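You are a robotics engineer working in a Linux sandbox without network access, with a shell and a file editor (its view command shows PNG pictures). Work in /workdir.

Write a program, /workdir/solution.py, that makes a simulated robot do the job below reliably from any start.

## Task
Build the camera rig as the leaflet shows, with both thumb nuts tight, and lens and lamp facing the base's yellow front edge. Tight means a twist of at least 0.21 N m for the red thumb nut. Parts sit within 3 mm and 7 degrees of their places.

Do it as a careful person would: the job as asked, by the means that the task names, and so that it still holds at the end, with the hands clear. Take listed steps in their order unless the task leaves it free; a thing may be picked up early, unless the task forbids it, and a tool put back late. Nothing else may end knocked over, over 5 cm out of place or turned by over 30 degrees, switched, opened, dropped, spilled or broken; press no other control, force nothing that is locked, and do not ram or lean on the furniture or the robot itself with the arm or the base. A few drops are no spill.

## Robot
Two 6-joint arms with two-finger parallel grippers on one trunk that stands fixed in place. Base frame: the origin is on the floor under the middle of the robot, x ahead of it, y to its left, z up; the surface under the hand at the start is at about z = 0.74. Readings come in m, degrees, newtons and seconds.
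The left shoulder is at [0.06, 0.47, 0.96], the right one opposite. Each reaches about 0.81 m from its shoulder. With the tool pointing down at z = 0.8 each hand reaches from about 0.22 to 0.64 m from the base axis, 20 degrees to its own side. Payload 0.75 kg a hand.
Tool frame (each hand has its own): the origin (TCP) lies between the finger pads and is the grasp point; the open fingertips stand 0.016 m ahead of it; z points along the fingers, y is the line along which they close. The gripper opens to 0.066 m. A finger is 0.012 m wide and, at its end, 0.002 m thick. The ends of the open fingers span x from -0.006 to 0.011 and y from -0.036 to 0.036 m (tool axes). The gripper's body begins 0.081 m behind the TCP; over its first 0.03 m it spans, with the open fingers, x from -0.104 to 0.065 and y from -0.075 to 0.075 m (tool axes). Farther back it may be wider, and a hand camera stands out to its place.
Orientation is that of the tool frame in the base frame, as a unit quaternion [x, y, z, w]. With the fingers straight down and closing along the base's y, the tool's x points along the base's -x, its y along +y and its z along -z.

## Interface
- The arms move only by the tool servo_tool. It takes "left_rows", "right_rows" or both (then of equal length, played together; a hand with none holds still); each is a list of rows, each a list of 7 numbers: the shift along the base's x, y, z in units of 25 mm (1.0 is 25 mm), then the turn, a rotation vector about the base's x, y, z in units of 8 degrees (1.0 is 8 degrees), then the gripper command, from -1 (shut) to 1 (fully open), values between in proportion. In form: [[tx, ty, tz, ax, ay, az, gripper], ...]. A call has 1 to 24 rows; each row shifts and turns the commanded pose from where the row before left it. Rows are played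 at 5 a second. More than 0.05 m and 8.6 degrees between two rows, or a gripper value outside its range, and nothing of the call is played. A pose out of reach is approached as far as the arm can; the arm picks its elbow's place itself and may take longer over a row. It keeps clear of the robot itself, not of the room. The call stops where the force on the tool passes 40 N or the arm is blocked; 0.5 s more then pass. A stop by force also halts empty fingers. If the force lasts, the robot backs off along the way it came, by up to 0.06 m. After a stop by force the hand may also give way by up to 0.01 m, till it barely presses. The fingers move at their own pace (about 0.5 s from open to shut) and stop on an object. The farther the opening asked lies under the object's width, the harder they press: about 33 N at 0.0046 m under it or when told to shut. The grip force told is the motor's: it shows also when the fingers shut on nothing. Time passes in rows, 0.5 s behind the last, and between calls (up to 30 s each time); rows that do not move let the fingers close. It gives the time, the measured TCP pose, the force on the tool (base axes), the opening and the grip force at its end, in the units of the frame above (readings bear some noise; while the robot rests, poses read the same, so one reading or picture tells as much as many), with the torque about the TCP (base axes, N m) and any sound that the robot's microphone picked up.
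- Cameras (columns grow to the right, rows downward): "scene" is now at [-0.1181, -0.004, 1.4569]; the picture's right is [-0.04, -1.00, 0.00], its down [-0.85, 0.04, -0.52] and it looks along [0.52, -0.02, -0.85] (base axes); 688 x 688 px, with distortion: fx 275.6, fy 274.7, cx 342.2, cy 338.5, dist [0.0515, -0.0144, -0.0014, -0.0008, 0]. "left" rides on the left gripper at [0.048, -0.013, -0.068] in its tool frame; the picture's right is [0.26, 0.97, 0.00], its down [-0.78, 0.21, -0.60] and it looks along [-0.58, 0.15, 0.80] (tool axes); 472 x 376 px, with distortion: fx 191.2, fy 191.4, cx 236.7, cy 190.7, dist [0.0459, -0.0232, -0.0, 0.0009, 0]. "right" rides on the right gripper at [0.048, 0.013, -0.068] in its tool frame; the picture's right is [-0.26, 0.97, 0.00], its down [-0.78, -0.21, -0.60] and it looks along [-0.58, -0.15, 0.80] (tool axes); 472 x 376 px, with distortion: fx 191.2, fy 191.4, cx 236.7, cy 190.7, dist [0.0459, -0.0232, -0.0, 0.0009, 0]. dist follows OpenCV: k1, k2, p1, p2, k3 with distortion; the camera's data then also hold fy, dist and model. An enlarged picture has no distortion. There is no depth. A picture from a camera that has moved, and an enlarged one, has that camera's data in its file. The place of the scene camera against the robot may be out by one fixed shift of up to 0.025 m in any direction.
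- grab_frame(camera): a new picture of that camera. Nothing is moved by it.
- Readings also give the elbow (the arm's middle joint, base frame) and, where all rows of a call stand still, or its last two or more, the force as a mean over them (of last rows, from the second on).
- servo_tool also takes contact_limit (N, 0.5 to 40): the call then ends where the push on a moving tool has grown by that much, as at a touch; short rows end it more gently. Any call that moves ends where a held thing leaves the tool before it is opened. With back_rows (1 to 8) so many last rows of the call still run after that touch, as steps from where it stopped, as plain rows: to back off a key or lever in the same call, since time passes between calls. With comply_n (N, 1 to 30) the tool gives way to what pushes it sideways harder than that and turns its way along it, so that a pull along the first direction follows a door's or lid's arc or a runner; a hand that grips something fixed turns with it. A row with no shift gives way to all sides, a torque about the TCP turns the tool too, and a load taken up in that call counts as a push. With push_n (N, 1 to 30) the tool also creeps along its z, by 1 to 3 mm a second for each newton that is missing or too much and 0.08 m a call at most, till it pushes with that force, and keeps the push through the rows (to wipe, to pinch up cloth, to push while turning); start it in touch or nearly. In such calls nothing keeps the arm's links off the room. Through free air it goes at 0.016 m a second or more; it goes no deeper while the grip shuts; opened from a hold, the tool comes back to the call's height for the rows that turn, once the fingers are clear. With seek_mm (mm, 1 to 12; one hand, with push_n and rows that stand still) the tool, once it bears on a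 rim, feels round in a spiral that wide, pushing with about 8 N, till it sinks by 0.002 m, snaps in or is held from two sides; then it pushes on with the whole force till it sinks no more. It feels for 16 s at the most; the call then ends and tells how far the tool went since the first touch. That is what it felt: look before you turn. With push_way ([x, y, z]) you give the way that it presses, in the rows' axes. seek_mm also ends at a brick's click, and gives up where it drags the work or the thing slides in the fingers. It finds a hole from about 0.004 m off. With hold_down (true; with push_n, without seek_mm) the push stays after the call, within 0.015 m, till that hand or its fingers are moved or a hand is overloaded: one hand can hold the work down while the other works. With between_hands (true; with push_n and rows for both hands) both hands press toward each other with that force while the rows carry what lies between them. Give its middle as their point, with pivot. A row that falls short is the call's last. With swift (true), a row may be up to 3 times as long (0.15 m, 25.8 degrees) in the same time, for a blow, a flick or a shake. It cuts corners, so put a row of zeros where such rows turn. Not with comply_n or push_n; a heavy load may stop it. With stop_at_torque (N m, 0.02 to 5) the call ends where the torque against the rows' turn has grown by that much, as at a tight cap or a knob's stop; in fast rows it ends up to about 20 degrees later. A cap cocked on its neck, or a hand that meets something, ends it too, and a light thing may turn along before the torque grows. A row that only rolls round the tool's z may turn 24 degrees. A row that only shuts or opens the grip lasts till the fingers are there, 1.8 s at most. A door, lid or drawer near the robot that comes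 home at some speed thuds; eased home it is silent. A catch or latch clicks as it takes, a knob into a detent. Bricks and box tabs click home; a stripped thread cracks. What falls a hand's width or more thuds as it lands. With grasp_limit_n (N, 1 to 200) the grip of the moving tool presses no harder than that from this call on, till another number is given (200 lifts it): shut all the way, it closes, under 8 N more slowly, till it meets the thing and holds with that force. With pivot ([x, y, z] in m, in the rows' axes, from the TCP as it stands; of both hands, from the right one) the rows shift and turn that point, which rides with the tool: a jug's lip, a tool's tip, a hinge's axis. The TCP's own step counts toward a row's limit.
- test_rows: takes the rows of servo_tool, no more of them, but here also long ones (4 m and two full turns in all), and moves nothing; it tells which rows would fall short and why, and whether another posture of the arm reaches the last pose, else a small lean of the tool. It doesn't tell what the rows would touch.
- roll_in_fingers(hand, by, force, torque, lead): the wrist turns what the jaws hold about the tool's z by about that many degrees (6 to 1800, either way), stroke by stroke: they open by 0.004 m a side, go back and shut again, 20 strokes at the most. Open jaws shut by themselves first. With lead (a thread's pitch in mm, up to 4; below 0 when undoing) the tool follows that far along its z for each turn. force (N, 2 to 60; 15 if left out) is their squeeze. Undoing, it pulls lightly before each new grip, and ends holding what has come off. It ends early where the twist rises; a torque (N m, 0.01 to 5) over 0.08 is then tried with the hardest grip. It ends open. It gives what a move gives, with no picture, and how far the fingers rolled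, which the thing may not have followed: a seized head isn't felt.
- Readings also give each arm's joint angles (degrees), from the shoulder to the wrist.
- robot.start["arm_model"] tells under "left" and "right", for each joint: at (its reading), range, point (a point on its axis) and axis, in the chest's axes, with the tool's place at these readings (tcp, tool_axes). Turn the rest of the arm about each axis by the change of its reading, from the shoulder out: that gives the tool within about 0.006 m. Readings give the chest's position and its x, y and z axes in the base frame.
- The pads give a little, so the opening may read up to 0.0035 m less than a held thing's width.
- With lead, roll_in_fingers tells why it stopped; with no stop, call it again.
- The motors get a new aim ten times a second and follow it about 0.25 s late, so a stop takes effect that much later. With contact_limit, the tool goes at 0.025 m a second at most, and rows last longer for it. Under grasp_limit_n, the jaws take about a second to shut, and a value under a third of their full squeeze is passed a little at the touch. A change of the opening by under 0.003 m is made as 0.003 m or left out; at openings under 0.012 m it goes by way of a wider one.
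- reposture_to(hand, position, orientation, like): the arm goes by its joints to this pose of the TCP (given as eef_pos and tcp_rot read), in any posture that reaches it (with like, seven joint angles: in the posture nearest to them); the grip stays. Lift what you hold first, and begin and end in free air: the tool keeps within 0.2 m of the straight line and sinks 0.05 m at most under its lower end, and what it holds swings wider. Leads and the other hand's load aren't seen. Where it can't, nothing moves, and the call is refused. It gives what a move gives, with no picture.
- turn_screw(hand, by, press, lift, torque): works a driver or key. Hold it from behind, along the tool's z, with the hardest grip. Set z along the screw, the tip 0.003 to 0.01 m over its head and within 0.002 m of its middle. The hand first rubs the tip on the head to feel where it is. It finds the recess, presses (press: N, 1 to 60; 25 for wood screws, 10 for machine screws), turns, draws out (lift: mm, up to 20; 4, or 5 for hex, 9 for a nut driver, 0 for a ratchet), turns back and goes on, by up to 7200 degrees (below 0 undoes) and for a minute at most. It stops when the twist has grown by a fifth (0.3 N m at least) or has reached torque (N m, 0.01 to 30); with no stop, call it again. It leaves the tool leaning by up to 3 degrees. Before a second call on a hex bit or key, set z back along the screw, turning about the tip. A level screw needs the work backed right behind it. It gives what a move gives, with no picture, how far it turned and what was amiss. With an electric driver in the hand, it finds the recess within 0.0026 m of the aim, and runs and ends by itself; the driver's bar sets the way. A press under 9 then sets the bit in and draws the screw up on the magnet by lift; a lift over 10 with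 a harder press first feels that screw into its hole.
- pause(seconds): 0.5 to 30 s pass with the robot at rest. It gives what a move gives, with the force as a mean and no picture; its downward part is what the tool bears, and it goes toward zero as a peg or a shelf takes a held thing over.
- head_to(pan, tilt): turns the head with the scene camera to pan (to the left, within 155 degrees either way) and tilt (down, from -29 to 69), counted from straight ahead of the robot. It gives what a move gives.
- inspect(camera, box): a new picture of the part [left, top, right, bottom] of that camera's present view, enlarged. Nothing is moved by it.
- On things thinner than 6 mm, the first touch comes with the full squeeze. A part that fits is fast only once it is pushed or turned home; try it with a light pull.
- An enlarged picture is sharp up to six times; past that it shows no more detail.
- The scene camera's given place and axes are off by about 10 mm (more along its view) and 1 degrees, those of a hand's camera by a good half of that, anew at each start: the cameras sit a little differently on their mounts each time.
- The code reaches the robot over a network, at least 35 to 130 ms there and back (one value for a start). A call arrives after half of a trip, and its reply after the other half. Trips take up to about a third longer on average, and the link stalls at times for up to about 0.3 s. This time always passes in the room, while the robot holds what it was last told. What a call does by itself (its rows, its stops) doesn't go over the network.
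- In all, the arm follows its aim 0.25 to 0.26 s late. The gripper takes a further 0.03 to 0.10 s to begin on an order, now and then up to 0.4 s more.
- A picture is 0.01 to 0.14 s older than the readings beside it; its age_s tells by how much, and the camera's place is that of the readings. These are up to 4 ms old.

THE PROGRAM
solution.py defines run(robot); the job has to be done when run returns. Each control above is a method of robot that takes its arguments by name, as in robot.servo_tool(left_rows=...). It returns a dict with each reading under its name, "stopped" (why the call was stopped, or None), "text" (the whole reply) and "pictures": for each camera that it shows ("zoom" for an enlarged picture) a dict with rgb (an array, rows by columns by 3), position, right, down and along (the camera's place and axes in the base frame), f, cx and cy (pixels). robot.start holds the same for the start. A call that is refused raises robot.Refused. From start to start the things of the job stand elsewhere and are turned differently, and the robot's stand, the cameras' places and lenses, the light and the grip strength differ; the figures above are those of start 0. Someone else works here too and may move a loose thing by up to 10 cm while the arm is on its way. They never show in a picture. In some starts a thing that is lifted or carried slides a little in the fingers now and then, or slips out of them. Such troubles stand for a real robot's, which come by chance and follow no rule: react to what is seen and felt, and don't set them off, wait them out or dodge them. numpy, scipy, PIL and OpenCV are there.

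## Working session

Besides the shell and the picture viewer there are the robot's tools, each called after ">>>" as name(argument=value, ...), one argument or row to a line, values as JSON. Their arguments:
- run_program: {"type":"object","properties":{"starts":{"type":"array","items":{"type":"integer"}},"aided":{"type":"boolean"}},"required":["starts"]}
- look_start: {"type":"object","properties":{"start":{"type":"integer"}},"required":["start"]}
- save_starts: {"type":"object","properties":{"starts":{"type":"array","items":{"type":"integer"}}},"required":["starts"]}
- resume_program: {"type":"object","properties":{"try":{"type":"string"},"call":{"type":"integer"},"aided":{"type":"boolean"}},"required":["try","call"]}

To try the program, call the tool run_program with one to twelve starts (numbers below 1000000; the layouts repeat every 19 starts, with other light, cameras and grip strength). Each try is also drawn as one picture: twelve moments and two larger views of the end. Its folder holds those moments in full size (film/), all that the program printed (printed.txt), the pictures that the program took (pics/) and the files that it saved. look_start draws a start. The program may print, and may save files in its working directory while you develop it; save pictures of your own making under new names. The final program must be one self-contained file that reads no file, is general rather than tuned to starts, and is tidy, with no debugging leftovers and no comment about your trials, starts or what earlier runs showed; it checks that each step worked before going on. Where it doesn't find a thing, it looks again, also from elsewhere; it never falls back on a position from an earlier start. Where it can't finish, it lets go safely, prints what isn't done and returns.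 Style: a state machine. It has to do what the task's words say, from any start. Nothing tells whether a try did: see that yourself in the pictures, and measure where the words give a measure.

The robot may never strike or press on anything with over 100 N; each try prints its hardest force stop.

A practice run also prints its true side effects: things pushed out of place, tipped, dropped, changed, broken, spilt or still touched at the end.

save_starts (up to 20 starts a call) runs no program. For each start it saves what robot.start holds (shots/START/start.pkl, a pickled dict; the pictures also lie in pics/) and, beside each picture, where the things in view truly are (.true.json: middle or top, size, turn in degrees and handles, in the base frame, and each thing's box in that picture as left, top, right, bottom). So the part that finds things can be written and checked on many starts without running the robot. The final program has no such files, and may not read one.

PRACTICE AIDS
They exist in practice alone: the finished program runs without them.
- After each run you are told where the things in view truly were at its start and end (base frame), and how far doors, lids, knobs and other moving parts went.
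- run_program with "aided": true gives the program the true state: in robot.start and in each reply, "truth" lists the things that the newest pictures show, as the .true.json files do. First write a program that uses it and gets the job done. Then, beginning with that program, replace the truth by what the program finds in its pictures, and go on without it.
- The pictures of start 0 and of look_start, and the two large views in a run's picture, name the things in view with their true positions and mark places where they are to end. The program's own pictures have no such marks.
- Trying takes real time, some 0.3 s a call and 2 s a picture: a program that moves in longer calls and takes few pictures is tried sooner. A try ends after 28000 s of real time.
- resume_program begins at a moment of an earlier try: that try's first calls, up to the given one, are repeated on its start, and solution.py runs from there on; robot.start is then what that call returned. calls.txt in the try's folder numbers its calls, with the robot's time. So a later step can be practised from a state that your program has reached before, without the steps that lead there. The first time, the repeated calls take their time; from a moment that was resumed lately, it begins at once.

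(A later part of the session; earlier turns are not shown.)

```bash
cd /workdir && cat src/00_head.py src/20_parts.py
```

```text
"""Builds the camera rig of the leaflet with two soft arms.

The program keeps a model of the table and fits it to the cameras' pictures by the parts' edges.
Each part is found, gripped, lined up over its seat by sight, set in and checked. A state machine
(class Job) takes the leaflet's steps in order and goes back to looking whenever a check fails.
"""
import collections
import contextlib
import functools
import itertools

import cv2
import numpy as np
from numpy.lib.stride_tricks import sliding_window_view
from scipy import ndimage
from scipy.spatial import ConvexHull
from scipy.spatial.transform import Rotation

cv2.setNumThreads(1)

MM = 0.001
DEG = np.pi / 180
TABLE_Z = 0.74
UP = np.array([0.0, 0.0, 1.0])
SIDES = ("left", "right")


# ---------------------------------------------------------------- poses

def rot_about(axis, angle):
    i, j = (axis + 1) % 3, (axis + 2) % 3
    R = np.zeros(np.shape(angle) + (3, 3))
    R[..., axis, axis] = 1
    R[..., i, i] = R[..., j, j] = np.cos(angle)
    R[..., j, i] = np.sin(angle)
    R[..., i, j] = -R[..., j, i]
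    return R


rot_x, rot_y, rot_z = (functools.partial(rot_about, axis) for axis in range(3))


def rot_exp(w):
    return cv2.Rodrigues(np.asarray(w, float))[0]


def rot_log(R):
    return Rotation.from_matrix(R).as_rotvec()


def pose(p=(0, 0, 0), R=np.eye(3)):
    """A 4 x 4 pose, or a stack of them."""
    T = np.zeros(np.broadcast_shapes(np.shape(p)[:-1], R.shape[:-2]) + (4, 4))
    T[..., :3, 3], T[..., :3, :3], T[..., 3, 3] = p, R, 1
    return T


inv = np.linalg.inv


def carry(T, points):
    return np.asarray(points) @ T[:3, :3].T + T[:3, 3]


def shifted(T, by):
    return pose(T[..., :3, 3] + by, T[..., :3, :3])


def nudged(T, d):
    """T shifted by d[:3] and turned about its own origin by d[3:], both in the outer axes."""
    return pose(T[:3, 3] + d[:3], rot_exp(d[3:]) @ T[:3, :3])


def difference(T, origin):
    """The d for which nudged(origin, d) is T."""
    return np.r_[T[:3, 3] - origin[:3, 3], rot_log(T[:3, :3] @ origin[:3, :3].T)]


def norm(v):
    return np.sqrt(np.sum(np.square(v), axis=-1))


def unit(v):
    v = np.asarray(v, float)
    return v / (norm(v)[..., None] + 1e-12)


def dot(a, b):
    return np.sum(a * b, axis=-1)


def wrap(a):
    return (a + np.pi) % (2 * np.pi) - np.pi


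def angle_between(a, b):
    return np.arccos(np.clip(dot(unit(a), unit(b)), -1, 1))


def turn_onto(a, b):
    """The smallest rotation that takes direction a to direction b."""
    axis = np.cross(unit(a), unit(b))
    if norm(axis) < 1e-9:
        axis = np.cross(a, [0.6, 0.8, 0.1])
    return rot_exp(unit(axis) * angle_between(a, b))


# ---------------------------------------------------------------- the kit

class Kind:
    """A sort of part. Its origin is at its foot, x runs along its width and its front faces -y.

    turns tells in how many headings it looks the same, flips whether it also does so upside down.
    Each grip is (axis, width, point, cost): the fingers close along that axis on that point, in mm.
    A tray may have holes for it: slots tells where they are, and sunk how deep it stands in them.
    """

    def __init__(self, name, paint, shape, turns=1, flips=False, grips=(), sunk=0, slots=()):
        self.name, self.paint, self.shape, self.grips, self.sunk = name, paint, shape, grips, sunk * MM
        self.slots = [pose(np.array([x, y, 20 - sunk]) * MM) for x, y in slots]
        self.turns, self.large = turns, paint in (SLATE, GREY)
        self.round = turns > 4
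        twins = pose(R=rot_z(np.arange(turns) * 2 * np.pi / turns))
        flip = pose((0, 0, shape.high[2]), rot_x(np.pi))
        self.twins = np.r_[twins, twins @ flip] if flips else twins
        self.skin = shape.skin(max(5 * MM, shape.radius / 14))

    def apart(self, T, other):
        """How far the part's corners lie from where they would in the other pose, at the most."""
        corners = self.shape.corners
        twins = other @ self.twins
        return norm(corners @ np.swapaxes(twins[:, :3, :3], 1, 2) + twins[:, None, :3, 3] - carry(T, corners)).max(axis=1).min()

    def rests(self):
        """The poses in which it may lie on a level floor: with the turn after which each repeats, and the lean that tips it."""
        corners, weight = self.shape.corners, self.skin.mean(axis=0)
        faces = ConvexHull(corners).equations
        rests, ups = [], []
        for up in -faces[np.argsort(faces[:, :3] @ weight + faces[:, 3])[::-1], :3]:
            R = turn_onto(up, UP)
            turned = (corners - weight) @ R.T
            feet = turned[turned[:, 2] < turned[:, 2].min() + 0.3 * MM, :2]
            same = self.twins[:, :3, :3] @ up
            margin = (feet @ circle(2, 16).T).max(axis=0).min()
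            if margin > 0.3 * MM and all(angle_between(same, other).min() > 14 * DEG for other in ups):
                ups.append(up)
                lift = -(corners @ R.T)[:, 2].min()
                rests.append((pose(np.r_[-(R @ self.shape.centre)[:2], lift], R), 2 * np.pi / np.sum(same @ up > 0.999),
                              np.arctan2(margin, -turned[:, 2].min())))
        return rests


def lamp_shape():
    rails = [block((3.4, 8.2, 47.7), (s * 27.3, -8.9, 20), BLACK, 0.4) for s in (-1, 1)]
    lips = [block((7, 2.5, 47.7), (s * 25.5, -11.75, 20), BLACK, 0.4) for s in (-1, 1)]
    return Shape(block((12, 12, 12), (0, 0, 0), METAL, 0.7), block((22, 20, 8), (0, 0, 12), BLACK, 1),
                 block((58.2, 16, 50), (0, 3.2, 20), BLACK, 2.1), block((58, 8.2, 4), (0, -8.9, 20), BLACK, 0.4),
                 block((42, 0.2, 42), (0, -4.9, 24.7), LEDS), *rails, *lips)


def windscreen_shape():
    bow = np.radians([0, 25, 47, 68, 90])
    profile = [(3.7 * (1 - np.cos(a)), 32 - 7.4 * (1 - np.sin(a))) for a in bow]
    profile += [(42 - 12 * (1 - np.cos(a)), 32 - 24 * (1 - np.sin(a))) for a in bow[::-1]]
    return Shape(rod(profile, (0, 0, 0), YELLOW, corners=24), socket(17, 28, 1, (0, 0, 0), YELLOW, R=rot_x(np.pi)))


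X, Y, Z = range(3)
POST_HOLES = [(-62, 30, 30), (62, 30, 30)]
BAR_HOLES = [(-114, 0, 14), (0, 0, 14), (114, 0, 14)]

BASE = Kind("base", SLATE, Shape(
    block((230, 130, 30), (0, 0, 0), SLATE, 2.5), block((200, 5.2, 0.2), (0, -59.3, 30), YELLOW),
    socket((71.2, 39.4), 9, 1.7, (0, -32.2, 30), SLATE), *[socket((21.2, 21.2), 20, 1.5, at, SLATE) for at in POST_HOLES]),
    grips=[(Y, 13.4, (x, -58.3, z), z - 26.5) for x in (-20, 0, 20) for z in (26.5, 27.5)]
    + [(axis, width, (s * x, y, z), (z - 24) / 3) for axis, width, x, y in ((Y, 24.5, 62, 52.7), (X, 42.5, 93.7, 30))
       for s in (-1, 1) for z in (24, 27)])
TRAY = Kind("tray", GREY, Shape(block((230, 270, 20), (0, 0, 0), GREY, 3)), 2)
BATTERY = Kind("battery", GREEN, Shape(block((70, 38, 24), (0, 0, 0), GREEN, 2.2)), 2, True,
               [(Y, 38, (0, 0, 15.5), 0), (Y, 38, (0, 0, 17.5), 0.4), (Y, 38, (0, 0, 19.5), 1), (Z, 24, (0, 5, 12), 1.5)])
POST = Kind("post", METAL, Shape(
    block((20, 20, 85), (0, 0, 0), METAL, 0.9), rod([(85, 7.8), (108, 7.8), (109, 6)], (0, 0, 0), METAL, corners=16)), 4, False,
    [(Y, 20, (0, 0, 56), 0), (Y, 20, (0, 0, 68), 0.5), (Y, 20, (0, 0, 42), 0.5)], 16, [(0, 90), (70, 90)])
BAR = Kind("bar", BLUE, Shape(
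    block((260, 28, 14), (0, 0, 0), BLUE, 0.5), *[socket((13, 13), 14, 0.2, at, BLUE, True) for at in BAR_HOLES],
    *[socket(9.3, 14, 0.2, (x, 0, 14), BLUE, True) for x in (-62, 62)]), 2, True,
    [(Y, 28, (0, 0, 6.8), 0), (Y, 28, (0, 0, 8.5), 0.4), (Z, 14, (0, 0, 7), 2)])
NUT = Kind("nut", RED, Shape(
    rod([(0, 18.5), (5, 18.5)], (0, 0, 0), RED), rod([(5, 27.8), (13.7, 27.8), (15, 25.5)], (0, 0, 0), RED, corners=8),
    socket(8.5, 15, 0.1, (0, 0, 15), RED, True)), 8, False,
    [(Y, 26.4, (2.5, 0, 7.5), 0)])
LAMP = Kind("lamp", BLACK, lamp_shape(), 1, False,
            [(Y, 16, (0, 3.2, 48), 0), (Y, 16, (0, 3.2, 58), 0.6), (X, 58, (0, 3, 46), 0.4), (X, 58, (0, 3, 58), 0.8)], 12, [(0, 11)])
CRADLE = Kind("cradle", BLACK, Shape(
    block((12, 12, 12), (0, 0, 0), METAL, 0.7), block((24, 22, 12), (0, 0, 12), BLACK, 1.2),
    block((66, 38, 14), (0, 0, 24), BLACK, 0.6), socket((57.2, 29.2), 9, 1.2, (0, 0, 38), BLACK)), 2, False,
    [(Y, 38, (0, 0, 29), 0), (Y, 38, (0, 0, 31.5), 0.2), (Y, 4.4, (0, 16.8, 35), 1.5), (Z, 14, (0, 17, 31), 1.5), (Z, 14, (26, 17, 31), 2)]
    + [(X, 4.3, (30.85, y, 35), 0.8) for y in (-7, 0, 7)] + [(X, 24, (0, 7, 15), 0.8), (Y, 22, (0, 0, 16), 1), (X, 12, (0, 0, 6), 1.5)],
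    12, [(-65, 90.5)])
MIC = Kind("microphone", BLACK, Shape(
    rod([(0, 10.5), (0.75, 12), (12, 12)], (0, 0, 0), METAL, corners=16), rod([(12, 22), (52, 22)], (0, 0, 0), BLACK),
    rod([(52, 16), (77, 16), (79, 12)], (0, 0, 0), METAL, corners=16)), 24, False,
    [(Y, 22, (0, 0, 32), 0), (Y, 22, (0, 0, 42), 0.4)], 12, [(70, 90)])
FILTER = Kind("filter", AMBER, Shape(block((50, 4, 62), (0, 0, 0), AMBER, 1)), 2, True,
              [(Y, 4, (0, 0, 53), 0), (Y, 4, (0, 0, 56), 0.4), (X, 50, (0, 0, 53), 1), (X, 50, (0, 4.2, 54), 1.5), (X, 50, (0, 4.2, 31), 2)]
              + [(Z, 62, (x, 4.2, 31), 3) for x in (0, 15)], 16, [(65, 10)])
CAMERA = Kind("camera", WHITE, Shape(
    block((56, 28, 45), (0, 0, 0), WHITE, 1.3), rod([(0, 26), (8.3, 26)], (8, -14, 28), BLACK, rot_x(np.pi / 2)),
    rod([(0, 8), (1.6, 8)], (-16, 0, 45), RED, corners=16)), 1, False,
    [(X, 56, (0, 0, 22), 0), (X, 56, (0, 0, 31), 0.4), (Y, 28, (-18, 0, 25), 0.5), (Y, 28, (-18, 0, 33), 0.9), (Z, 45, (5, 0, 22.5), 2)])
WINDSCREEN = Kind("windscreen", YELLOW, windscreen_shape(), 24, False, [(Y, 32, (0, 0, 16), 0), (Y, 32, (0, 0, 24), 0.4)])
```

```bash
cd /workdir && cat src/80_job.py
```

```text
# ---------------------------------------------------------------- the job

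PITCH, TIGHT = 1.25 * MM, 0.21
STROKE = np.array([-150, 165]) * DEG
PATIENCE = 8
HEAD_AIMS = [(0, 54), (15, 48), (-15, 48)]
FIRST_LOOKS = [(-35, 0.4, 1.0, 0), (-30, 0.44, 0.97, 70), (-45, 0.46, 0.97, -70)]
LOOKOUTS = [(azimuth, out, 1.02, roll) for out, roll in ((0.3, 0), (0.52, 150)) for azimuth in (-55, -25, 5)]


def spread(shift, rise, turn):
    return np.r_[np.array([shift, shift, rise]) * MM, np.full(3, turn * DEG)]


def upright(arm, azimuth, out, height, roll=0):
    """The hand pointing down, at an azimuth that counts away from the other arm."""
    R = rot_z(azimuth * DEG * np.sign(arm.shoulder[1]))
    return pose(arm.shoulder * [1, 1, 0] + R @ [out, 0, height], R @ rot_y(np.pi) @ rot_z(roll * DEG))


class Job:
    """The state machine: each state does one thing, checks it and returns the next state."""

    def __init__(self, robot):
        self.robot = robot
        self.arms = {side: Arm(robot, side) for side in SIDES}
        self.bench = Bench(self.arms)
        self.cameras = Cameras(robot, self.arms)
        self.sight = Sight(self.cameras, self.bench)
        self.planner = Planner(self.bench)
        self.part, self.move, self.way = self.bench.base, None, None
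        self.troubles, self.moves = collections.Counter(), collections.Counter()
        self.tries = self.checks = self.knocks = 0
        self.free_twists = []

    def run(self):
        state = self.prepare
        while state:
            state = self.step(state)

    def step(self, state):
        try:
            return state()
        except (Lost, self.robot.Refused) as trouble:
            self.note(trouble)
            self.knocks += isinstance(trouble, Stopped)
            if state == self.finish:
                return self.report
            return self.recover if self.troubles[self.part] < 2 * PATIENCE else self.finish

    # Small steps that the states share

    def note(self, trouble):
        print(trouble)
        self.troubles[self.part] += 1

    def travel(self, arm, goal):
        for other in self.arms.values():
            if other is not arm:
                self.park(other)
        arm.swing(self.planner.route(arm, goal))

    def park(self, arm):
        goal = upright(arm, 40, 0.28, 1.08)
        if norm(arm.hand.pose[:3, 3] - goal[:3, 3]) > 0.05:
            arm.swing(self.planner.route(arm, goal))
        if not arm.aim_known:
            arm.regain_aim()

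    def survey(self):
        for arm in self.arms.values():
            self.park(arm)
        self.sight.survey()

    def review(self):
        """Takes back the steps whose parts no longer seem to be in their seats, and tells whether there are any."""
        doubtful = self.sight.doubtful()
        for part in doubtful:
            part.done = False
        return bool(doubtful)

    def begin(self, move):
        self.move, self.tries = move, 0
        self.moves[move.part] += 1
        move.part.relabel(move.twin)

    def count_try(self, most, failure):
        self.tries += 1
        if self.tries > most:
            raise Lost(failure)

    def approach(self):
        """Brings the open hand to a little behind its grasp."""
        move = self.move
        move.arm.opening = move.opening
        self.travel(move.arm, backed(move.grip, HOVER))

    def take(self):
        """Lines the hand up with the part by sight and shuts it on the part."""
        move = self.move
        arm, part = move.arm, move.part
        planned = part.pose
        self.sight.confirm(arm, part)
        if part.kind.apart(part.pose, planned) > 15 * MM or angle_between(part.pose[2, :3], planned[2, :3]) > 10 * DEG:
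            raise Lost(f"the {part.name} lies otherwise than it seemed")
        arm.slide(backed(move.grip, 0.02))
        self.sight.confirm(arm, part)
        arm.settle(backed(move.grip, 0.02), PAD, spread(1, 2, 1))
        arm.slide(move.grip, pace=0.006)
        self.sight.look(arm, part)
        arm.settle(move.grip, PAD, spread(1, 1, 1.2))
        self.shut()

    def shut(self):
        move = self.move
        move.arm.set_fingers(move.width - 4 * MM if move.part.kind is WINDSCREEN else 0)
        if not self.holding():
            raise Lost(f"the {move.part.name} is not between the fingers")

    def holding(self):
        arm = self.move.arm
        return arm.width > arm.opening + MM and -5 * MM < arm.width - self.move.width < 2.5 * MM

    def open_up(self):
        arm = self.move.arm
        arm.press(0, PAD)
        arm.held = None
        arm.set_fingers(self.move.opening)

    def let_go(self):
        self.open_up()
        self.move.arm.slide(backed(self.move.arm.hand.pose, HOVER), pace=0.008)

    def watch(self, slack=1.0):
        """Looks at the held part over its goal. Once it has slid in the fingers, other than downward, it needs a new plan."""
        move = self.move
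        if move.spot is not None:
            self.sight.look(move.arm, move.part, slack, move.goal)
        else:
            self.sight.confirm(move.arm, move.part, slack, move.goal)
            slip = np.minimum(move.slip, (np.inf, np.inf, 0))
            if norm(slip) > (4 if move.part.kind is NUT else 8) * MM or angle_between(move.part.local[:3, 2], move.hold[:3, 2]) > 9 * DEG:
                raise Lost(f"the {move.part.name} has slid in the fingers")

    def set_down(self, level, beyond, offset=0):
        """Lines the held part up over its goal by sight, for a dip that meets the goal at this level, and dips beyond that."""
        move = self.move
        arm, tolerance = move.arm, spread(0.6, 2.5, min(1.5, 0.08 / move.part.shape.radius))

        def hover(height):
            meeting = arm.joints_for(shifted(move.over_goal(level), offset))
            return arm.pose_at(arm.dipped(meeting, move.foot, -np.clip(height, 7 * MM, 10 * MM)))

        arm.slide(hover(8.5 * MM), pace=0.006)
        for _ in range(3):
            self.watch()
            near = np.all(np.abs(arm.miss(hover(move.height - level), move.foot)) < 4 * tolerance)
            for _ in range(2):
                arm.settle(hover(move.height - level), move.foot, tolerance, tries=3)
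            if near:
                break
        arm.dip(move.foot, move.height - level + beyond)

    # States

    def prepare(self):
        for arm in self.arms.values():
            arm.regain_aim()
            self.cameras.calibrate(arm)
            arm.swing([arm.joints_for(upright(arm, 40, 0.28, 1.08))])
        return self.locate

    def locate(self):
        """Finds the things with the scene camera, and each hand among them with its own."""
        for thing in self.bench.things:
            thing.found = False
        self.cameras.aim_head(*HEAD_AIMS[self.troubles[self.part] % len(HEAD_AIMS)])
        self.survey()
        if not all(tray.found for tray in self.bench.trays) and self.troubles[self.part] < len(HEAD_AIMS):
            self.note("a tray is not in sight")
            return self.locate
        for arm in self.arms.values():
            for lookout in FIRST_LOOKS:
                self.travel(arm, upright(arm, *lookout))
                self.sight.register(arm, self.sight.views(arm))
        return self.choose

    def choose(self):
        """Takes up the first step of the leaflet that is not done; the base is first pulled within reach."""
        bench, self.move = self.bench, None
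        if self.moves[bench.base] < 6 and not any(part.seated for part in bench.parts):
            move, self.way = Haul(self.planner).plan()
            if move:
                self.begin(move)
                return self.drag
        part = next((part for part in bench.parts if not part.done), None)
        if part is None:
            return self.check
        if part is not self.part:
            self.part, self.planner.spurned = part, []
        if self.troubles[part] >= PATIENCE or self.moves[part] >= 2 * PATIENCE:
            return self.finish
        if not part.found:
            return self.search
        self.begin(self.planner.move_at_seat(part) if part.seated else self.planner.move_for(part))
        return self.revisit if part.seated else self.pick

    def search(self):
        """Looks for a part with the hands' cameras, from above and from behind. Failing that, it may be in its seat."""
        part, self.part.refuted = self.part, []
        best, place = 0.3, part.pose if part.found else None
        for arm, lookout in itertools.product(self.arms.values(), LOOKOUTS):
            goal = upright(arm, *lookout)
            if best < 0.5 and self.planner.arm_clearance(arm, arm.joints_for(goal[None]), arm.opening) > 0.01:
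                self.travel(arm, goal)
                worth = self.sight.seek(arm, part)
                if worth > best:
                    best, place = worth, part.pose
        if place is None:
            part.sit(part.home)
            raise Lost(f"the {part.name} is not in sight")
        part.lay(place)
        part.found = True
        return self.choose

    def drag(self):
        arm, base = self.move.arm, self.bench.base
        self.approach()
        self.take()
        hold = inv(arm.hand.pose) @ base.pose
        arm.tow(base.pose @ inv(self.way[0]) @ self.way @ inv(hold))
        base.put(arm.hand.pose @ hold)
        self.let_go()
        self.survey()
        return self.choose

    def pick(self):
        move = self.move
        arm, part = move.arm, move.part
        self.approach()
        self.take()
        origin = part.pose
        part.put(origin, arm.hand)
        part.local[1, 3] -= carry(part.local @ inv(move.hold), PAD)[1]
        arm.held, part.handled, self.knocks = part, True, 0
        arm.slide(shifted(arm.hand.pose, move.lift * UP), pace=0.007)
        if move.lift < HOVER:
            arm.slide(backed(arm.hand.pose, HOVER), pace=0.007)
        self.sight.confirm(arm, part, slack=2)
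        if move.secure() or move.lift < HOVER:
            return self.carry
        print(f"the {part.name} has slid to the fingertips and is put back")
        move.spot = origin
        return self.lay_down

    def carry(self):
        move = self.move
        arm, part = move.arm, move.part
        if part.kind is NUT and move.spot is None:
            part.seat = part.seat @ pose(R=rot_z(arm.joints_for(move.over_goal(0))[5] - STROKE[0]))
        self.travel(arm, move.over_goal(0.025 if move.spot is not None else part.depth + 0.02))
        self.watch(slack=2)
        return self.insert if move.spot is None else self.lay_down

    def lay_down(self):
        """Sets the part down on a free place, or back into its hole in the tray."""
        move = self.move
        arm, part = move.arm, move.part
        sunk = self.bench.sunk(part, move.goal)
        self.set_down(sunk, 3 * MM + 0.15 * sunk)
        if 2 * MM < move.height < sunk - 2 * MM:
            arm.slide(move.over_goal(-2 * MM), pace=0.004, touching=True)
        part.lay(shifted(move.goal, (part.pose[:3, 3] - move.goal[:3, 3]) * [1, 1, 0]))
        self.let_go()
        self.sight.confirm(arm, part, slack=2)
        return self.choose

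    def insert(self):
        """Sets the part into the mouth of its seat. Where it meets the rim, it is lifted and tried a little aside."""
        move = self.move
        arm, part = move.arm, move.part
        offset = rot_z(self.tries * 2.4)[:, 0] * 0.5 * MM * np.sqrt(max(self.tries - 1, 0))
        self.count_try(9, f"the {part.name} does not go in")
        if move.height < part.depth + 0.008:
            arm.slide(shifted(arm.hand.pose, (part.depth + 0.014 - move.height) * UP), pace=0.006, touching=True)
        self.set_down(part.depth - MM, 6 * MM, offset)
        if part.kind is NUT:
            return self.start_thread
        return self.push_home if move.height < part.depth - 3 * MM else self.insert

    def push_home(self):
        """Lowers the part for as long as it follows, and presses it where it sticks."""
        move = self.move
        arm, part = move.arm, move.part
        while True:
            height = move.height
            arm.slide(move.over_goal(max(height - 0.012, -0.004)), pace=0.004, touching=True)
            if height < 0.008 or move.height > height - 3 * MM:
                break
        for force in (8, 14, 19, 0):
            self.watch()
            if move.height < 1.8 * MM:
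                part.sit(part.pose)
                self.let_go()
                return self.verify
            if move.height > part.depth - 3 * MM:
                break
            arm.press(force, move.foot)
        return self.insert

    def revisit(self):
        self.approach()
        return self.verify

    def verify(self):
        """Checks from the open hand that the part sits in its place."""
        arm, part = self.move.arm, self.move.part
        if not self.sight.look(arm, part, 4, part.home):
            part.lay(part.pose)
            part.found = False
            raise Lost(f"the {part.name} is not in its seat")
        if part.kind is NUT and not part.tight:
            part.proud = np.clip(part.astray()[2], 0, part.depth)
        if not part.in_place():
            part.lay(part.pose)
            self.note(f"the {part.name} does not sit right")
            return self.choose
        if part.kind is NUT and not part.tight:
            self.take()
            return self.screw
        part.done = True
        return self.choose

    def start_thread(self):
        """Turns the nut while it bears on its stud. The thread has taken if it draws the nut down."""
        move = self.move
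        arm, nut = move.arm, move.part
        before = move.height
        arm.roll(STROKE[1])
        drawn = before - move.height
        self.sight.look(arm, nut, 2, move.goal)
        on_stud = norm(nut.astray()[:2]) < 5 * MM and move.height < nut.depth + (0.5 if drawn > 0.6 * MM else -2) * MM
        if not on_stud:
            arm.roll(JOINT_LOW[5])
            arm.press(0, move.foot)
            arm.slide(shifted(arm.hand.pose, 0.008 * UP), touching=True)
            return self.insert
        nut.proud, nut.tight, self.tries = move.height, False, 0
        nut.sit(nut.pose)
        return self.screw

    def screw(self):
        """One stroke on the nut: the open hand winds back, is centred by sight, grips and turns."""
        move = self.move
        arm, nut = move.arm, move.part
        self.count_try(12, "the nut does not get tight")
        self.open_up()
        arm.roll(STROKE[0])
        self.sight.confirm(arm, nut, slack=2)
        nut.proud = np.clip(nut.astray()[2], 0, nut.depth)
        turn = difference(arm.hand.pose, move.grip)[5]
        nut.relabel(pose(R=rot_z(np.round(turn / (45 * DEG)) * 45 * DEG)))
        arm.settle(pose(nut.pose[:3, 3], rot_z(np.arctan2(nut.pose[1, 0], nut.pose[0, 0]))) @ inv(move.hold), PAD, spread(0.7, 1, 1))
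        self.shut()
        before = arm.q[5]
        try:
            arm.roll(STROKE[1], stop_at_torque=0.15)
            self.free_twists.append(arm.twist)
            state = self.screw
        except Stopped:
            state = self.tighten
        self.follow_nut(arm.q[5] - before)
        return state

    def follow_nut(self, turn):
        nut = self.move.part
        nut.proud = max(nut.proud - PITCH * turn / (2 * np.pi), 0)
        nut.local = nut.local @ pose(R=rot_z(-turn))
        nut.local[2, 3] = nut.seat[2, 3] + nut.proud

    def tighten(self):
        """Turns on in small steps till the nut bears well over the twist asked for, or begins to force the fingers apart.

        The twist is what the motor reads beyond what it read in the free strokes.
        """
        arm, nut = self.move.arm, self.move.part
        friction = np.clip(np.median(self.free_twists or [0.15]), 0.05, 0.25)
        before, width, twist = arm.q[5], arm.width, 0
        for _ in range(25):
            if twist > 1.4 * TIGHT or arm.width > width + 0.7 * MM or arm.aim[5] > JOINT_HIGH[5] or not self.holding():
                break
            arm.roll(arm.aim[5] + (1.5 * TIGHT + friction - arm.twist) / STIFFNESS[5] + 0.2 * DEG)
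            twist = max(twist, arm.twist - friction)
        self.follow_nut(arm.q[5] - before)
        if twist < 1.1 * TIGHT or nut.proud > 2.5 * MM:
            return self.screw
        nut.proud, nut.tight = 0, True
        self.let_go()
        return self.verify

    def recover(self):
        """Gets the hand clear and looks over the table again. A part that is still in the hand is carried on."""
        move = self.move
        if move:
            arm, part = move.arm, move.part
            self.planner.spurned.append(arm.hand.pose)
            at_seat = part.carrier and norm(part.astray()[:2]) < 0.02 and part.astray()[2] < part.depth + 0.04
            arm.set_fingers(arm.opening)
            if arm.held and not part.seated and self.knocks < 2 and arm.width > max(arm.opening + MM, move.width - 0.012):
                arm.withdraw(shifted(arm.hand.pose, (0.03 + part.depth * at_seat) * UP))
                arm.regain_aim()
                self.sight.survey(with_parts=False)
                self.begin(self.planner.move_on(move, self.troubles[part] % 3 > 0 and self.troubles[part] < PATIENCE))
                return self.carry
            if arm.held and at_seat:
                part.sit(part.home)
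            elif arm.held:
                part.lay(part.pose)
                part.found = False
            self.open_up()
            arm.withdraw(backed(arm.hand.pose, HOVER))
            self.move = None
        if not self.bench.base.found:
            return self.locate
        self.survey()
        self.review()
        stubborn = self.part.carrier and not self.part.seated and self.troubles[self.part] % 3 == 0
        return self.search if stubborn else self.choose

    def check(self):
        """Looks at the whole rig with the hands out of the way; what seems amiss gets a closer look."""
        for arm in self.arms.values():
            self.park(arm)
        self.checks += 1
        return self.choose if self.checks < 3 and self.review() else self.finish

    def finish(self):
        for arm in self.arms.values():
            if arm.width < WIDEST - 3 * MM:
                arm.set_fingers(arm.width + 0.01)
            arm.held = None
            self.park(arm)
        return self.report

    def report(self):
        left = [part.name for part in self.bench.parts if not part.done]
        print("Not done: " + ", ".join(left) if left else "The rig is built.")


def run(robot):
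    Job(robot).run()
```

```bash
cd /workdir && cat src/70_plan.py
```

```text
# ---------------------------------------------------------------- planning

HOVER, GRAZE = 0.045, 0.004
PLATFORM = Body("platform", Shape(block((700, 1400, 200), (-172, 0, 650), BLACK)))


def backed(hand, way):
    return shifted(hand, -way * hand[..., :3, 2])


@functools.cache
def hand_skin(opening):
    """Points on the hand, and the room that each is to keep."""
    fingers = [np.r_[end.skin(8 * MM), root.skin(18 * MM)] + [0, side * opening / 2, 0] for side, (end, root) in FINGERS.items()]
    points = np.concatenate(fingers + [PALM.skin(24 * MM), Shape(block((30, 46, 30), (51, 0, -93), BLACK)).skin(16 * MM)])
    return points, np.minimum(1 * MM + 0.06 * (15.5 * MM - points[:, 2]), 15 * MM)


Grasps = collections.namedtuple("Grasps", "holds widths openings costs")


def makeshift_grips(kind):
    """Grips all over a part, wherever two of its faces lie opposite each other."""
    shape, depths, taken = kind.shape, np.arange(-135, 135, 0.4) * MM, []
    ticks = np.linspace(shape.low + 4 * MM, shape.high - 4 * MM, 5).T
    for axis in range(3):
        along, patch = np.eye(3)[axis], 2.5 * MM * np.delete(np.r_[np.eye(3), -np.eye(3)], [axis, axis + 3], axis=0)
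        for point in itertools.product(*(row if k != axis else [0] for k, row in enumerate(ticks))):
            lines = point + np.r_[[[0, 0, 0]], patch][:, None] + np.outer(depths, along)
            inside = shape.distance(lines.reshape(-1, 3)).reshape(5, -1) < 0
            faces = depths[[inside.argmax(axis=1), -1 - inside[:, ::-1].argmax(axis=1)]]
            width, middle = faces[1, 0] - faces[0, 0] + 0.4 * MM, point + faces[:, 0].mean() * along
            new = all(norm(middle - at) > 5 * MM or abs(way @ along) < 0.99 for at, way in taken)
            if new and inside.any(axis=1).all() and np.ptp(faces, axis=1).max() < MM and 3 * MM < width < WIDEST - 3 * MM:
                taken += [(carry(twin, middle), twin[:3, :3] @ along) for twin in kind.twins]
                yield axis, width / MM, middle / MM, 1 + norm(middle - shape.centre) / 0.04


@functools.cache
def grasps_of(kind, makeshift=False):
    """All the ways to hold a kind of part: its pose in the hand, the width, the opening beforehand and a cost."""
    rows, grips = [], kind.grips + list(makeshift_grips(kind) if makeshift else [])
    for (axis, width, point, cost), side, step in itertools.product(grips, (-1, 1), range(24)):
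        closing, along = side * np.eye(3)[axis], rot_about(axis, step * 15 * DEG)[:, axis - 1]
        R = np.c_[np.cross(closing, along), closing, along]
        hand = pose(np.array(point) * MM - R @ PAD, R)
        for gap in (7, 3.5) if width < 56 else (5,):
            opening = min((width + 2 * gap) * MM, WIDEST)
            (points, room), shut = hand_skin(opening), hand_skin(width * MM)[0]
            if kind.shape.distance(carry(hand, shut)).min() > -0.8 * MM and all(
                    (kind.shape.distance(carry(backed(hand, way), points)) > 0.6 * room).all() for way in (0, 0.015, 0.03)):
                rows.append((inv(hand), width * MM, opening, cost + 0.1 * (7 - gap)))
    return Grasps(*map(np.array, zip(*rows)))


class Move:
    """One pick and set-down: the arm, the part's pose in its hand, and the spot that it goes to (None is its seat).

    Out of a tight corner the part is lifted by less than HOVER, and then drawn back along the fingers.
    """

    def __init__(self, part, arm, grasps, index, twin=0, goal_twin=0, spot=None, cost=0):
        self.part, self.arm, self.spot, self.cost, self.lift = part, arm, spot, cost, HOVER
        self.hold = grasps.holds[index] @ inv(part.kind.twins[goal_twin])
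        self.twin = part.kind.twins[twin] @ inv(part.kind.twins[goal_twin])
        self.width, self.opening = grasps.widths[index], grasps.openings[index]

    @property
    def grip(self):
        return self.part.pose @ inv(self.hold)

    @property
    def goal(self):
        return self.part.home if self.spot is None else self.spot

    @property
    def foot(self):
        """Where the held part's origin is in the hand."""
        return self.part.local[:3, 3]

    @property
    def height(self):
        return self.part.pose[2, 3] - self.goal[2, 3]

    @property
    def slip(self):
        """How far the pads are from where they were meant to hold the part, in the part's axes."""
        return carry(inv(self.part.local), PAD) - carry(inv(self.hold), PAD)

    def secure(self):
        """Whether more than the very fingertips hold the part."""
        pads = PAD + np.outer((-1, 1), (0, self.width / 2 - 1.5 * MM, 0))
        return norm(self.slip) < 4 * MM or self.part.shape.distance(carry(inv(self.part.local), pads)).max() < 0.3 * MM

    def over_goal(self, height):
        """The hand's pose that has the held part so high over its goal."""
        return shifted(self.goal, height * UP) @ inv(self.part.local)


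def cheapest(moves):
    return min(moves, key=lambda move: move.cost, default=None)


class Planner:
    """Chooses grasps, resting places and ways that keep the arm in reach and off everything."""

    def __init__(self, bench):
        self.bench, self.spurned = bench, []

    def clearance(self, points, room, but=()):
        """For each set of points, by how much the nearest of them keeps more than its room."""
        bench, flat = self.bench, points.reshape(-1, 3)
        far = np.minimum(flat[:, 2] - TABLE_Z, np.maximum(bench.chart.at(bench.chart.from_tall, flat), flat[:, 2] - TABLE_Z - 0.28))
        for thing in bench.things + [PLATFORM]:
            if thing not in but:
                local = carry(inv(thing.pose), flat)
                near = np.flatnonzero(np.all(np.abs(local - thing.shape.centre) < thing.shape.high - thing.shape.centre + 0.035, axis=1))
                if len(near):
                    far[near] = np.minimum(far[near], thing.shape.distance(local[near]))
        return np.minimum((far.reshape(points.shape[:-1]) - room).min(axis=-1), 0.02)

    def arm_clearance(self, arm, q, opening, but=()):
        points, room = hand_skin(opening)
        T = arm.pose_at(q)
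        wrist, fore = T[:, :3, 3] - WRIST * T[:, :3, 2], (rot_z(q[:, 0]) @ rot_y(q[:, 1] + q[:, 2]))[..., 2]
        forearm = wrist[:, None] - fore[:, None] * np.linspace(0, FOREARM, 10)[:, None]
        points = np.concatenate([points @ np.swapaxes(T[:, :3, :3], 1, 2) + T[:, None, :3, 3], forearm], axis=1)
        return self.clearance(points, np.r_[room, np.full(10, 0.034)], but)

    def posture_costs(self, arm, hands, lift):
        """What it costs to have the hand in these poses and a bit above them: leaning, bad sight, stretched joints, past trouble."""
        q = arm.joints_for(np.array([hands, shifted(hands, lift * UP), backed(hands, HOVER)]))
        spare = leeway(q).min(axis=0)
        lean = np.arccos(np.clip(-hands[..., 2, 2], -1, 1))
        costs = (lean / (55 * DEG)) ** 2 + 1.5 * np.maximum(hands[..., 2, 0], 0) + ramp(spare, 25 * DEG, 0) ** 2
        for T in self.spurned:
            costs = costs + (norm(hands[..., :3, 3] - T[:3, 3]) < 0.07) * ramp((hands[..., :3, :3] * T[:3, :3]).sum(axis=(-1, -2)), 2, 3)
        return np.where((spare > 0) & (lean < 100 * DEG) & (np.abs(q - q[0]).max(axis=(0, -1)) < 30 * DEG), costs, np.inf)

    def site_costs(self, arm, part, grasps, T, lift, wanted=True, graze=0.0):
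        """For each grasp, the least cost of having the part at T, and the twin of the part that gives it."""
        hands = T @ part.kind.twins @ inv(grasps.holds)[:, None]
        costs = np.where(np.reshape(wanted, (-1, 1)), self.posture_costs(arm, hands, lift), np.inf)
        if part.kind.round:
            costs[costs > np.sort(costs, axis=1)[:, 7:8]] = np.inf
        for opening in np.unique(grasps.openings):
            which = np.isfinite(costs) & (grasps.openings == opening)[:, None]
            for height, way in ((0, 0), (lift, 0), (0, HOVER / 2), (0, HOVER)):
                if which.any():
                    clear = self.arm_clearance(arm, arm.joints_for(backed(shifted(hands[which], height * UP), way)), opening, [part])
                    costs[which] += np.where(clear > -graze, 0.3 * ramp(clear, 4 * MM, 0) + 500 * np.maximum(-clear, 0), np.inf)
                    which &= np.isfinite(costs)
        return costs.min(axis=1), costs.argmin(axis=1)

    def seat_costs(self, arm, part, grasps):
        """As site_costs, for the seat. A nut has to lie on the axis about which the hand rolls."""
        on_axis = (grasps.holds[:, 2, 2] < -0.995) & (norm(grasps.holds[:, :2, 3]) < 2.5 * MM)
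        return self.site_costs(arm, part, grasps, part.home, part.depth + 0.012, on_axis | (part.kind is not NUT))

    @staticmethod
    def _best(part, arm, grasps, start, end, spot):
        total = grasps.costs + start[0] + end[0]
        index = total.argmin()
        return Move(part, arm, grasps, index, start[1][index], end[1][index], spot, total[index])

    def move_for(self, part):
        """The next move for a part: straight to its seat, or else to a place from which it gets there more easily."""
        arms, grasps = list(self.bench.arms.values()), grasps_of(part.kind)
        picks = {arm: self.site_costs(arm, part, grasps, part.pose, HOVER) for arm in arms}
        places = {arm: self.seat_costs(arm, part, grasps) for arm in arms}
        if all(np.isinf(costs).all() for costs, _ in places.values()):
            raise Lost(f"the seat of the {part.name} is out of reach")
        overhung = self.clearance(carry(part.pose, part.kind.skin)[None] + HOVER * UP, 0, [part]) < -2 * MM
        if overhung or all(np.isinf(costs).all() for costs, _ in picks.values()):
            return self.rescue(part)
        best = cheapest(self._best(part, arm, grasps, picks[arm], places[arm], None) for arm in arms)
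        least = best.cost
        for count, point in enumerate(self.free_spots(part)):
            if least < 4 + count:
                break
            for spot, cost in self._halts(part, point):
                there = {arm: self.site_costs(arm, part, grasps, spot, HOVER, np.isfinite(picks[arm][0]) | np.isfinite(places[arm][0]))
                         for arm in arms}
                first = cheapest(self._best(part, arm, grasps, picks[arm], there[arm], spot) for arm in arms)
                second = cheapest(self._best(part, arm, grasps, there[arm], places[arm], None) for arm in arms)
                gain = part.remoteness(part.pose) - part.remoteness(spot)
                cost += 2.5 + first.cost + min(second.cost, 60 - gain if gain > 2 else np.inf)
                if cost < least:
                    best, least = first, cost
        return best if np.isfinite(best.cost) else self.rescue(part)

    def rescue(self, part):
        """A move for a part in a tight corner: any grip will do that gets it out to a free place."""
        grasps, lift, moves = grasps_of(part.kind, makeshift=True), 8 * MM + self.bench.sunk(part, part.pose), []
        skin = carry(part.pose, part.kind.skin[::2]) + lift * UP
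        for arm in self.bench.arms.values():
            costs, twins = self.site_costs(arm, part, grasps, part.pose, lift, graze=GRAZE)
            few = np.argsort(costs + grasps.costs)[:60]
            ways = (part.pose @ part.kind.twins[twins[few]] @ inv(grasps.holds[few]))[:, None, :3, 2]
            for way in (HOVER / 2, HOVER):
                costs[few] += 500 * np.maximum(-self.clearance(skin - way * ways, 0, [part]), 0)
            if np.isfinite(costs).any():
                moves += self._moves_aside(part, arm, Grasps(*(column[few] for column in grasps)), costs[few], twins[few])
        best = cheapest(moves)
        if best is None or not np.isfinite(best.cost):
            raise Lost(f"no way to take the {part.name} to its place")
        best.lift = lift
        return best

    def move_at_seat(self, part):
        """A grasp on a part that is in its seat."""
        grasps, part.seat = grasps_of(part.kind), pose(part.seat[:3, 3], part.spin)
        ends = {arm: self.seat_costs(arm, part, grasps) for arm in self.bench.arms.values()}
        best = cheapest(self._best(part, arm, grasps, end, end, None) for arm, end in ends.items())
        if not np.isfinite(best.cost):
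            raise Lost(f"no way to the {part.name}")
        return best

    def move_on(self, move, to_seat):
        """A new move for a part that is in the hand: to its seat if that is wanted and can be done, else to a free place."""
        part, arm = move.part, move.arm
        grasps = Grasps(*(np.array([value]) for value in (part.local, move.width, move.opening, 0)))
        best = self._best(part, arm, grasps, (0, [0]), self.seat_costs(arm, part, grasps), None)
        if not to_seat or best.cost > 5:
            best = cheapest(self._moves_aside(part, arm, grasps, np.zeros(1), [0]))
        if best is None or not np.isfinite(best.cost):
            raise Lost(f"no place to set the {part.name} down")
        return best

    def _moves_aside(self, part, arm, grasps, costs, twins):
        """Moves to free places; at need the part is set down there leaning as it does now."""
        as_now = pose(R=part.pose[:3, :3]) @ pose(-part.shape.centre)
        as_now = shifted(as_now, -carry(as_now, part.shape.corners)[:, 2].min() * UP)
        for point in itertools.islice(self.free_spots(part), 6 if part.kind is NUT else 3):
            for spot, cost in self._halts(part, point, [(as_now, 2 * np.pi, 10)]):
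                there = self.site_costs(arm, part, grasps, spot, HOVER, np.isfinite(costs), GRAZE)
                yield self._best(part, arm, grasps, (costs + cost, twins), there, spot)

    def free_spots(self, part):
        """Roomy places on the table, a tray or the base: by turns one that is handy for both arms, and one for the nearer arm.

        A nut is handed over on the bar, since the bar keeps the hands from the places round it.
        """
        bench, size = self.bench, min(part.shape.radius, 0.06)
        if part.kind is NUT and bench.bar.seated:
            yield from carry(bench.bar.pose, np.array([(x, 0, 14) for x in (-28, 28, -92, 92)]) * MM)
        grid = np.mgrid[0.22:0.58:0.01, -0.6:0.42:0.01, 1:2].reshape(3, -1).T
        grid[:, 2] = np.array([level_of(floor) for floor in bench.floors])[bench.floor_under(grid)]
        disc = np.concatenate([circle(2 * share * size + 0.004, 12) for share in (0.3, 0.7, 1)]) @ np.eye(2, 3)
        points = grid[:, None] + disc
        level = np.abs(self.clearance(points.reshape(-1, 1, 3) + MM * UP, MM, [part])).reshape(len(grid), -1).max(axis=1) < 0.6 * MM
        grid = grid[level & (bench.chart.free(grid) > size + 0.03)]
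        around = np.concatenate([circle(2 * size + more, 16) for more in (0.03, 0.07, 0.11)]) @ np.eye(2, 3)
        crowded = np.mean(self.clearance((grid[:, None] + 0.022 * UP + around)[:, :, None], 0, [part]) < 8 * MM, axis=1)
        far = np.array([norm(grid[:, :2] - arm.shoulder[:2] - arm.error[6:8]) for arm in bench.arms.values()])
        own = far[np.argmin([norm(part.centre - arm.shoulder) for arm in bench.arms.values()])]
        costs = np.array([far.max(axis=0), np.abs(own - 0.4)]) + 0.15 * crowded
        for turn in (0, 1, 0, 0, 1, 0, 0, 0):
            if np.isfinite(costs).any():
                point = grid[costs[turn].argmin()]
                costs[:, norm(grid - point) < 0.05] = np.inf
                yield point

    def _halts(self, part, point, more=()):
        """Poses in which the part may be laid down at a point, each with a cost."""
        stances = [(rest, repeat, 0.25 / steady) for rest, repeat, steady in part.kind.rests if steady > 7 * DEG]
        for rest, repeat, cost in stances + list(more):
            for yaw in np.arange(0, repeat - 0.01, 30 * DEG):
                T = pose(point, rot_z(yaw)) @ rest
                if self.clearance(carry(T, part.kind.skin)[None] + 0.01 * UP, 0.005, [part]) > 0:
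                    yield T, cost

    def route(self, arm, goal):
        """Joint angles that lead to the goal, over whatever stands between; at need the hand leaves and arrives along its fingers."""
        ends, tried = np.array([arm.hand.pose, goal]), []
        arches = (0, 0), (0.02, 0), (0.05, 0), (0.09, 0.03), (0.14, 0.06), (0.2, 0.1), (0.27, 0.15)
        for back, (rise, draw) in itertools.product((0, 0.05), arches):
            out = backed(ends, back)
            over = shifted(out, draw * unit((arm.shoulder - out[:, :3, 3]) * [1, 1, 0]))
            over[:, 2, 3] = np.maximum(out[:, 2, 3], out[:, 2, 3].min() + rise)
            between = np.clip(arm.joints_for(np.r_[out[:1], over, out[1:]] if back else over), JOINT_LOW, JOINT_HIGH)
            way = np.vstack([arm.q, between, arm.joints_for(goal)])
            q = np.concatenate([np.linspace(a, b, int(np.abs(b - a).max() / (1.5 * DEG)) + 2) for a, b in zip(way, way[1:])])
            T = arm.pose_at(q)
            clear = self.arm_clearance(arm, q, arm.opening, [arm.held])
            if arm.held:
                load = T @ arm.held.local
                points = arm.held.kind.skin[::2] @ np.swapaxes(load[:, :3, :3], 1, 2) + load[:, None, :3, 3]
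                clear = np.minimum(clear, self.clearance(points, 3 * MM, [arm.held]))
            gone = norm(T[:, None, :3, 3] - ends[:, :3, 3]) + 0.05 * np.abs(q[:, None] - way[[0, -1]]).max(axis=-1)
            wanted = np.minimum((np.minimum(clear[[0, -1]], 0.004) - MM + 0.25 * gone).min(axis=1), 0.015)
            tried.append(((clear - wanted).min(), way[1:]))
            if tried[-1][0] >= 0:
                break
        return max(tried, key=lambda route: route[0])[1]


class Haul:
    """Plans the straight pulls that bring the heavy base within reach. Here a place of the base is (x, y, yaw)."""

    CORNER, CELL, SIZE = np.array([0.2, -0.35, 0]), np.array([0.01, 0.01, 5 * DEG]), (50, 70, 72)
    GONE = 0.01 * np.arange(24)

    def __init__(self, planner):
        self.planner, self.bench = planner, planner.bench
        self.shoulders = np.array([arm.shoulder[:2] + arm.error[6:8] for arm in self.bench.arms.values()])
        T = self.poses(self.CORNER + np.moveaxis(np.indices(self.SIZE), 0, -1) * self.CELL)
        self.room = np.tile(self._room(T[:, :, :36]), 2)
        self.costs = ndimage.gaussian_filter(self.hardship(T), 0.7, mode=("nearest", "nearest", "wrap"))

    @staticmethod
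    def poses(places):
        return pose(places * [1, 1, 0] + TABLE_Z * UP, rot_z(places[..., 2]))

    def _room(self, T):
        """How far the base's rim stays from other things and from the table's edge."""
        chart, corners = self.bench.chart, np.c_[rectangle(*2 * BASE.shape.high[:2]), np.zeros(4)]
        cells = chart.points(TABLE_Z + 0.012)
        free = (self.planner.clearance(cells[:, :, None], 0, [self.bench.base]) > 2 * MM) & (chart.from_edge > 0)
        rim = np.linspace(corners, np.roll(corners, 1, axis=0), 10, endpoint=False).reshape(-1, 3)
        return chart.at(chart.distances(free), T[..., None, :3, 3] + rim @ np.swapaxes(T[..., :3, :3], -1, -2)).min(axis=-1)

    def _at(self, table, places):
        cells = np.moveaxis(np.round((places - self.CORNER) / self.CELL).astype(int), -1, 0)
        return table.ravel()[np.ravel_multi_index(cells, self.SIZE, mode=("clip", "clip", "wrap"))]

    def hardship(self, T):
        """How hard the rest of the job is with the base in these poses. The nuts need an upright hand."""
        total = 0
        for part in self.bench.parts:
            seat = T @ part.seat_on(self.bench.base)
            away = seat[..., None, :2, 3] - self.shoulders
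            own = away[..., norm(part.centre[:2] - self.shoulders).argmin(), :]
            total = total + (np.maximum(norm(own) - 0.52, 0) / 0.14) ** 2
            if part.kind is BAR:
                total = total + 6 * ramp(norm(own) - 0.1 * dot(unit(own), seat[..., :2, 0]) ** 2, 0.54, 0.575)
            if part.kind is NUT:
                total = total + 1.5 * ramp(norm(own), 0.55, 0.57) + (np.maximum(norm(away).min(axis=-1) - 0.545, 0) / 0.008) ** 2
        return total

    def _pulls(self, places, point):
        """From each place, in each direction: the places on the way when this point of the base is pulled, and each arm's costs.

        The base swings about the fingers as a trailer does; pushed, it swerves. The arm's aim leads
        the hand sideways, and has to stay off the robot's platform.
        """
        ways = rot_z(np.arange(24) * 15 * DEG)[:, :, 0]
        turns = [np.zeros(len(ways))]
        for step in np.diff(self.GONE):
            turns.append(turns[-1] + step * np.cross(rot_z(turns[-1]) @ point, ways)[:, 2] / (point @ point + 0.085 ** 2))
        turns = np.transpose(turns)
        onward = np.swapaxes(rot_z(places[:, 2]), 1, 2)[:, None]
        pulled = point + self.GONE[:, None] * ways[:, None]
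        paths = places[:, None, None] + (pulled - rot_z(turns) @ point + turns[..., None] * UP) @ onward
        room = self._at(self.room, paths)
        scrape = np.where(room < np.minimum(room[..., :1] - 4 * MM, 4 * MM), np.inf, 0.15 * ramp(room, 0.016, 0))
        costs = 0.8 + (2 + 5 * ramp(-ways @ unit(point), 0, 1)[:, None]) * self.GONE + turns ** 2 + np.cumsum(scrape, axis=-1)
        held = (places[:, None, None] + pulled @ onward)[..., :2]
        away = held - self.shoulders[:, None, None, None]
        across = unit(away)[..., ::-1] * [-1, 1]
        nearest = held[..., 0] + np.minimum(0.05 * dot((ways[:, None] @ onward)[..., :2], across) * across[..., 0], 0)
        return paths, costs + np.maximum.accumulate(4 * ramp(norm(away), 0.56, 0.66) + 20 * ramp(nearest, 0.25, 0.23), axis=-1)

    def _outlook(self, places, points, hindrances):
        """The least that the job may cost from each place, with one more pull or without."""
        least = self._at(self.costs, places)
        for point, hindrance in zip(points, hindrances):
            paths, costs = self._pulls(places, point)
            least = np.minimum(least, ((costs + 1.1 * self._at(self.costs, paths)).min(axis=(2, 3)) + 1 + hindrance).min(axis=0))
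        return least

    def plan(self):
        """A grip on the base and the poses through which to pull it; None where it is best left as it is.

        What hinders a grip now is taken to hinder it still after a short pull.
        """
        planner, base, grasps, arms = self.planner, self.bench.base, grasps_of(BASE), list(self.bench.arms.values())
        held = (inv(grasps.holds) @ np.r_[PAD, 1])[:, :3].round(4) * [1, 1, 0]
        points, place = np.unique(held, axis=0), np.r_[base.pose[:2, 3], np.arctan2(base.pose[1, 0], base.pose[0, 0])]
        starts = np.array([grasps.costs + planner.site_costs(arm, base, grasps, base.pose, 0)[0] for arm in arms])
        starts = np.where(np.all(held == points[:, None], axis=-1)[:, None], starts, np.inf)
        best, least = (None, None), self.hardship(base.pose)
        for point, start in zip(points, starts):
            paths, costs = self._pulls(place[None], point)
            paths, costs = paths[0], costs[:, 0] + 0.5 * start.min(axis=1)[:, None, None]
            T, outlook = self.poses(paths), np.full(paths.shape[:2], np.inf)
            ends = (costs.min(axis=0) < least) & (self.GONE > 0.015) & (np.arange(len(self.GONE)) % 2 == 0)
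            still = ramp(norm((paths[ends] - place) * [1, 1, 0.1]), 0.12, 0.04)
            outlook[ends] = self._outlook(paths[ends], points, np.minimum(0.5 * starts.min(axis=2), 10)[..., None] * still)
            for arm, index, cost in zip(arms, start.argmin(axis=1), costs):
                strain = np.maximum.accumulate(planner.posture_costs(arm, T @ inv(grasps.holds[index]), 0), axis=1)
                total = cost + outlook + 0.3 * strain
                way, length = np.unravel_index(total.argmin(), total.shape)
                if total[way, length] < least:
                    best, least = (Move(base, arm, grasps, index), T[way, :length + 1]), total[way, length]
        return best
```

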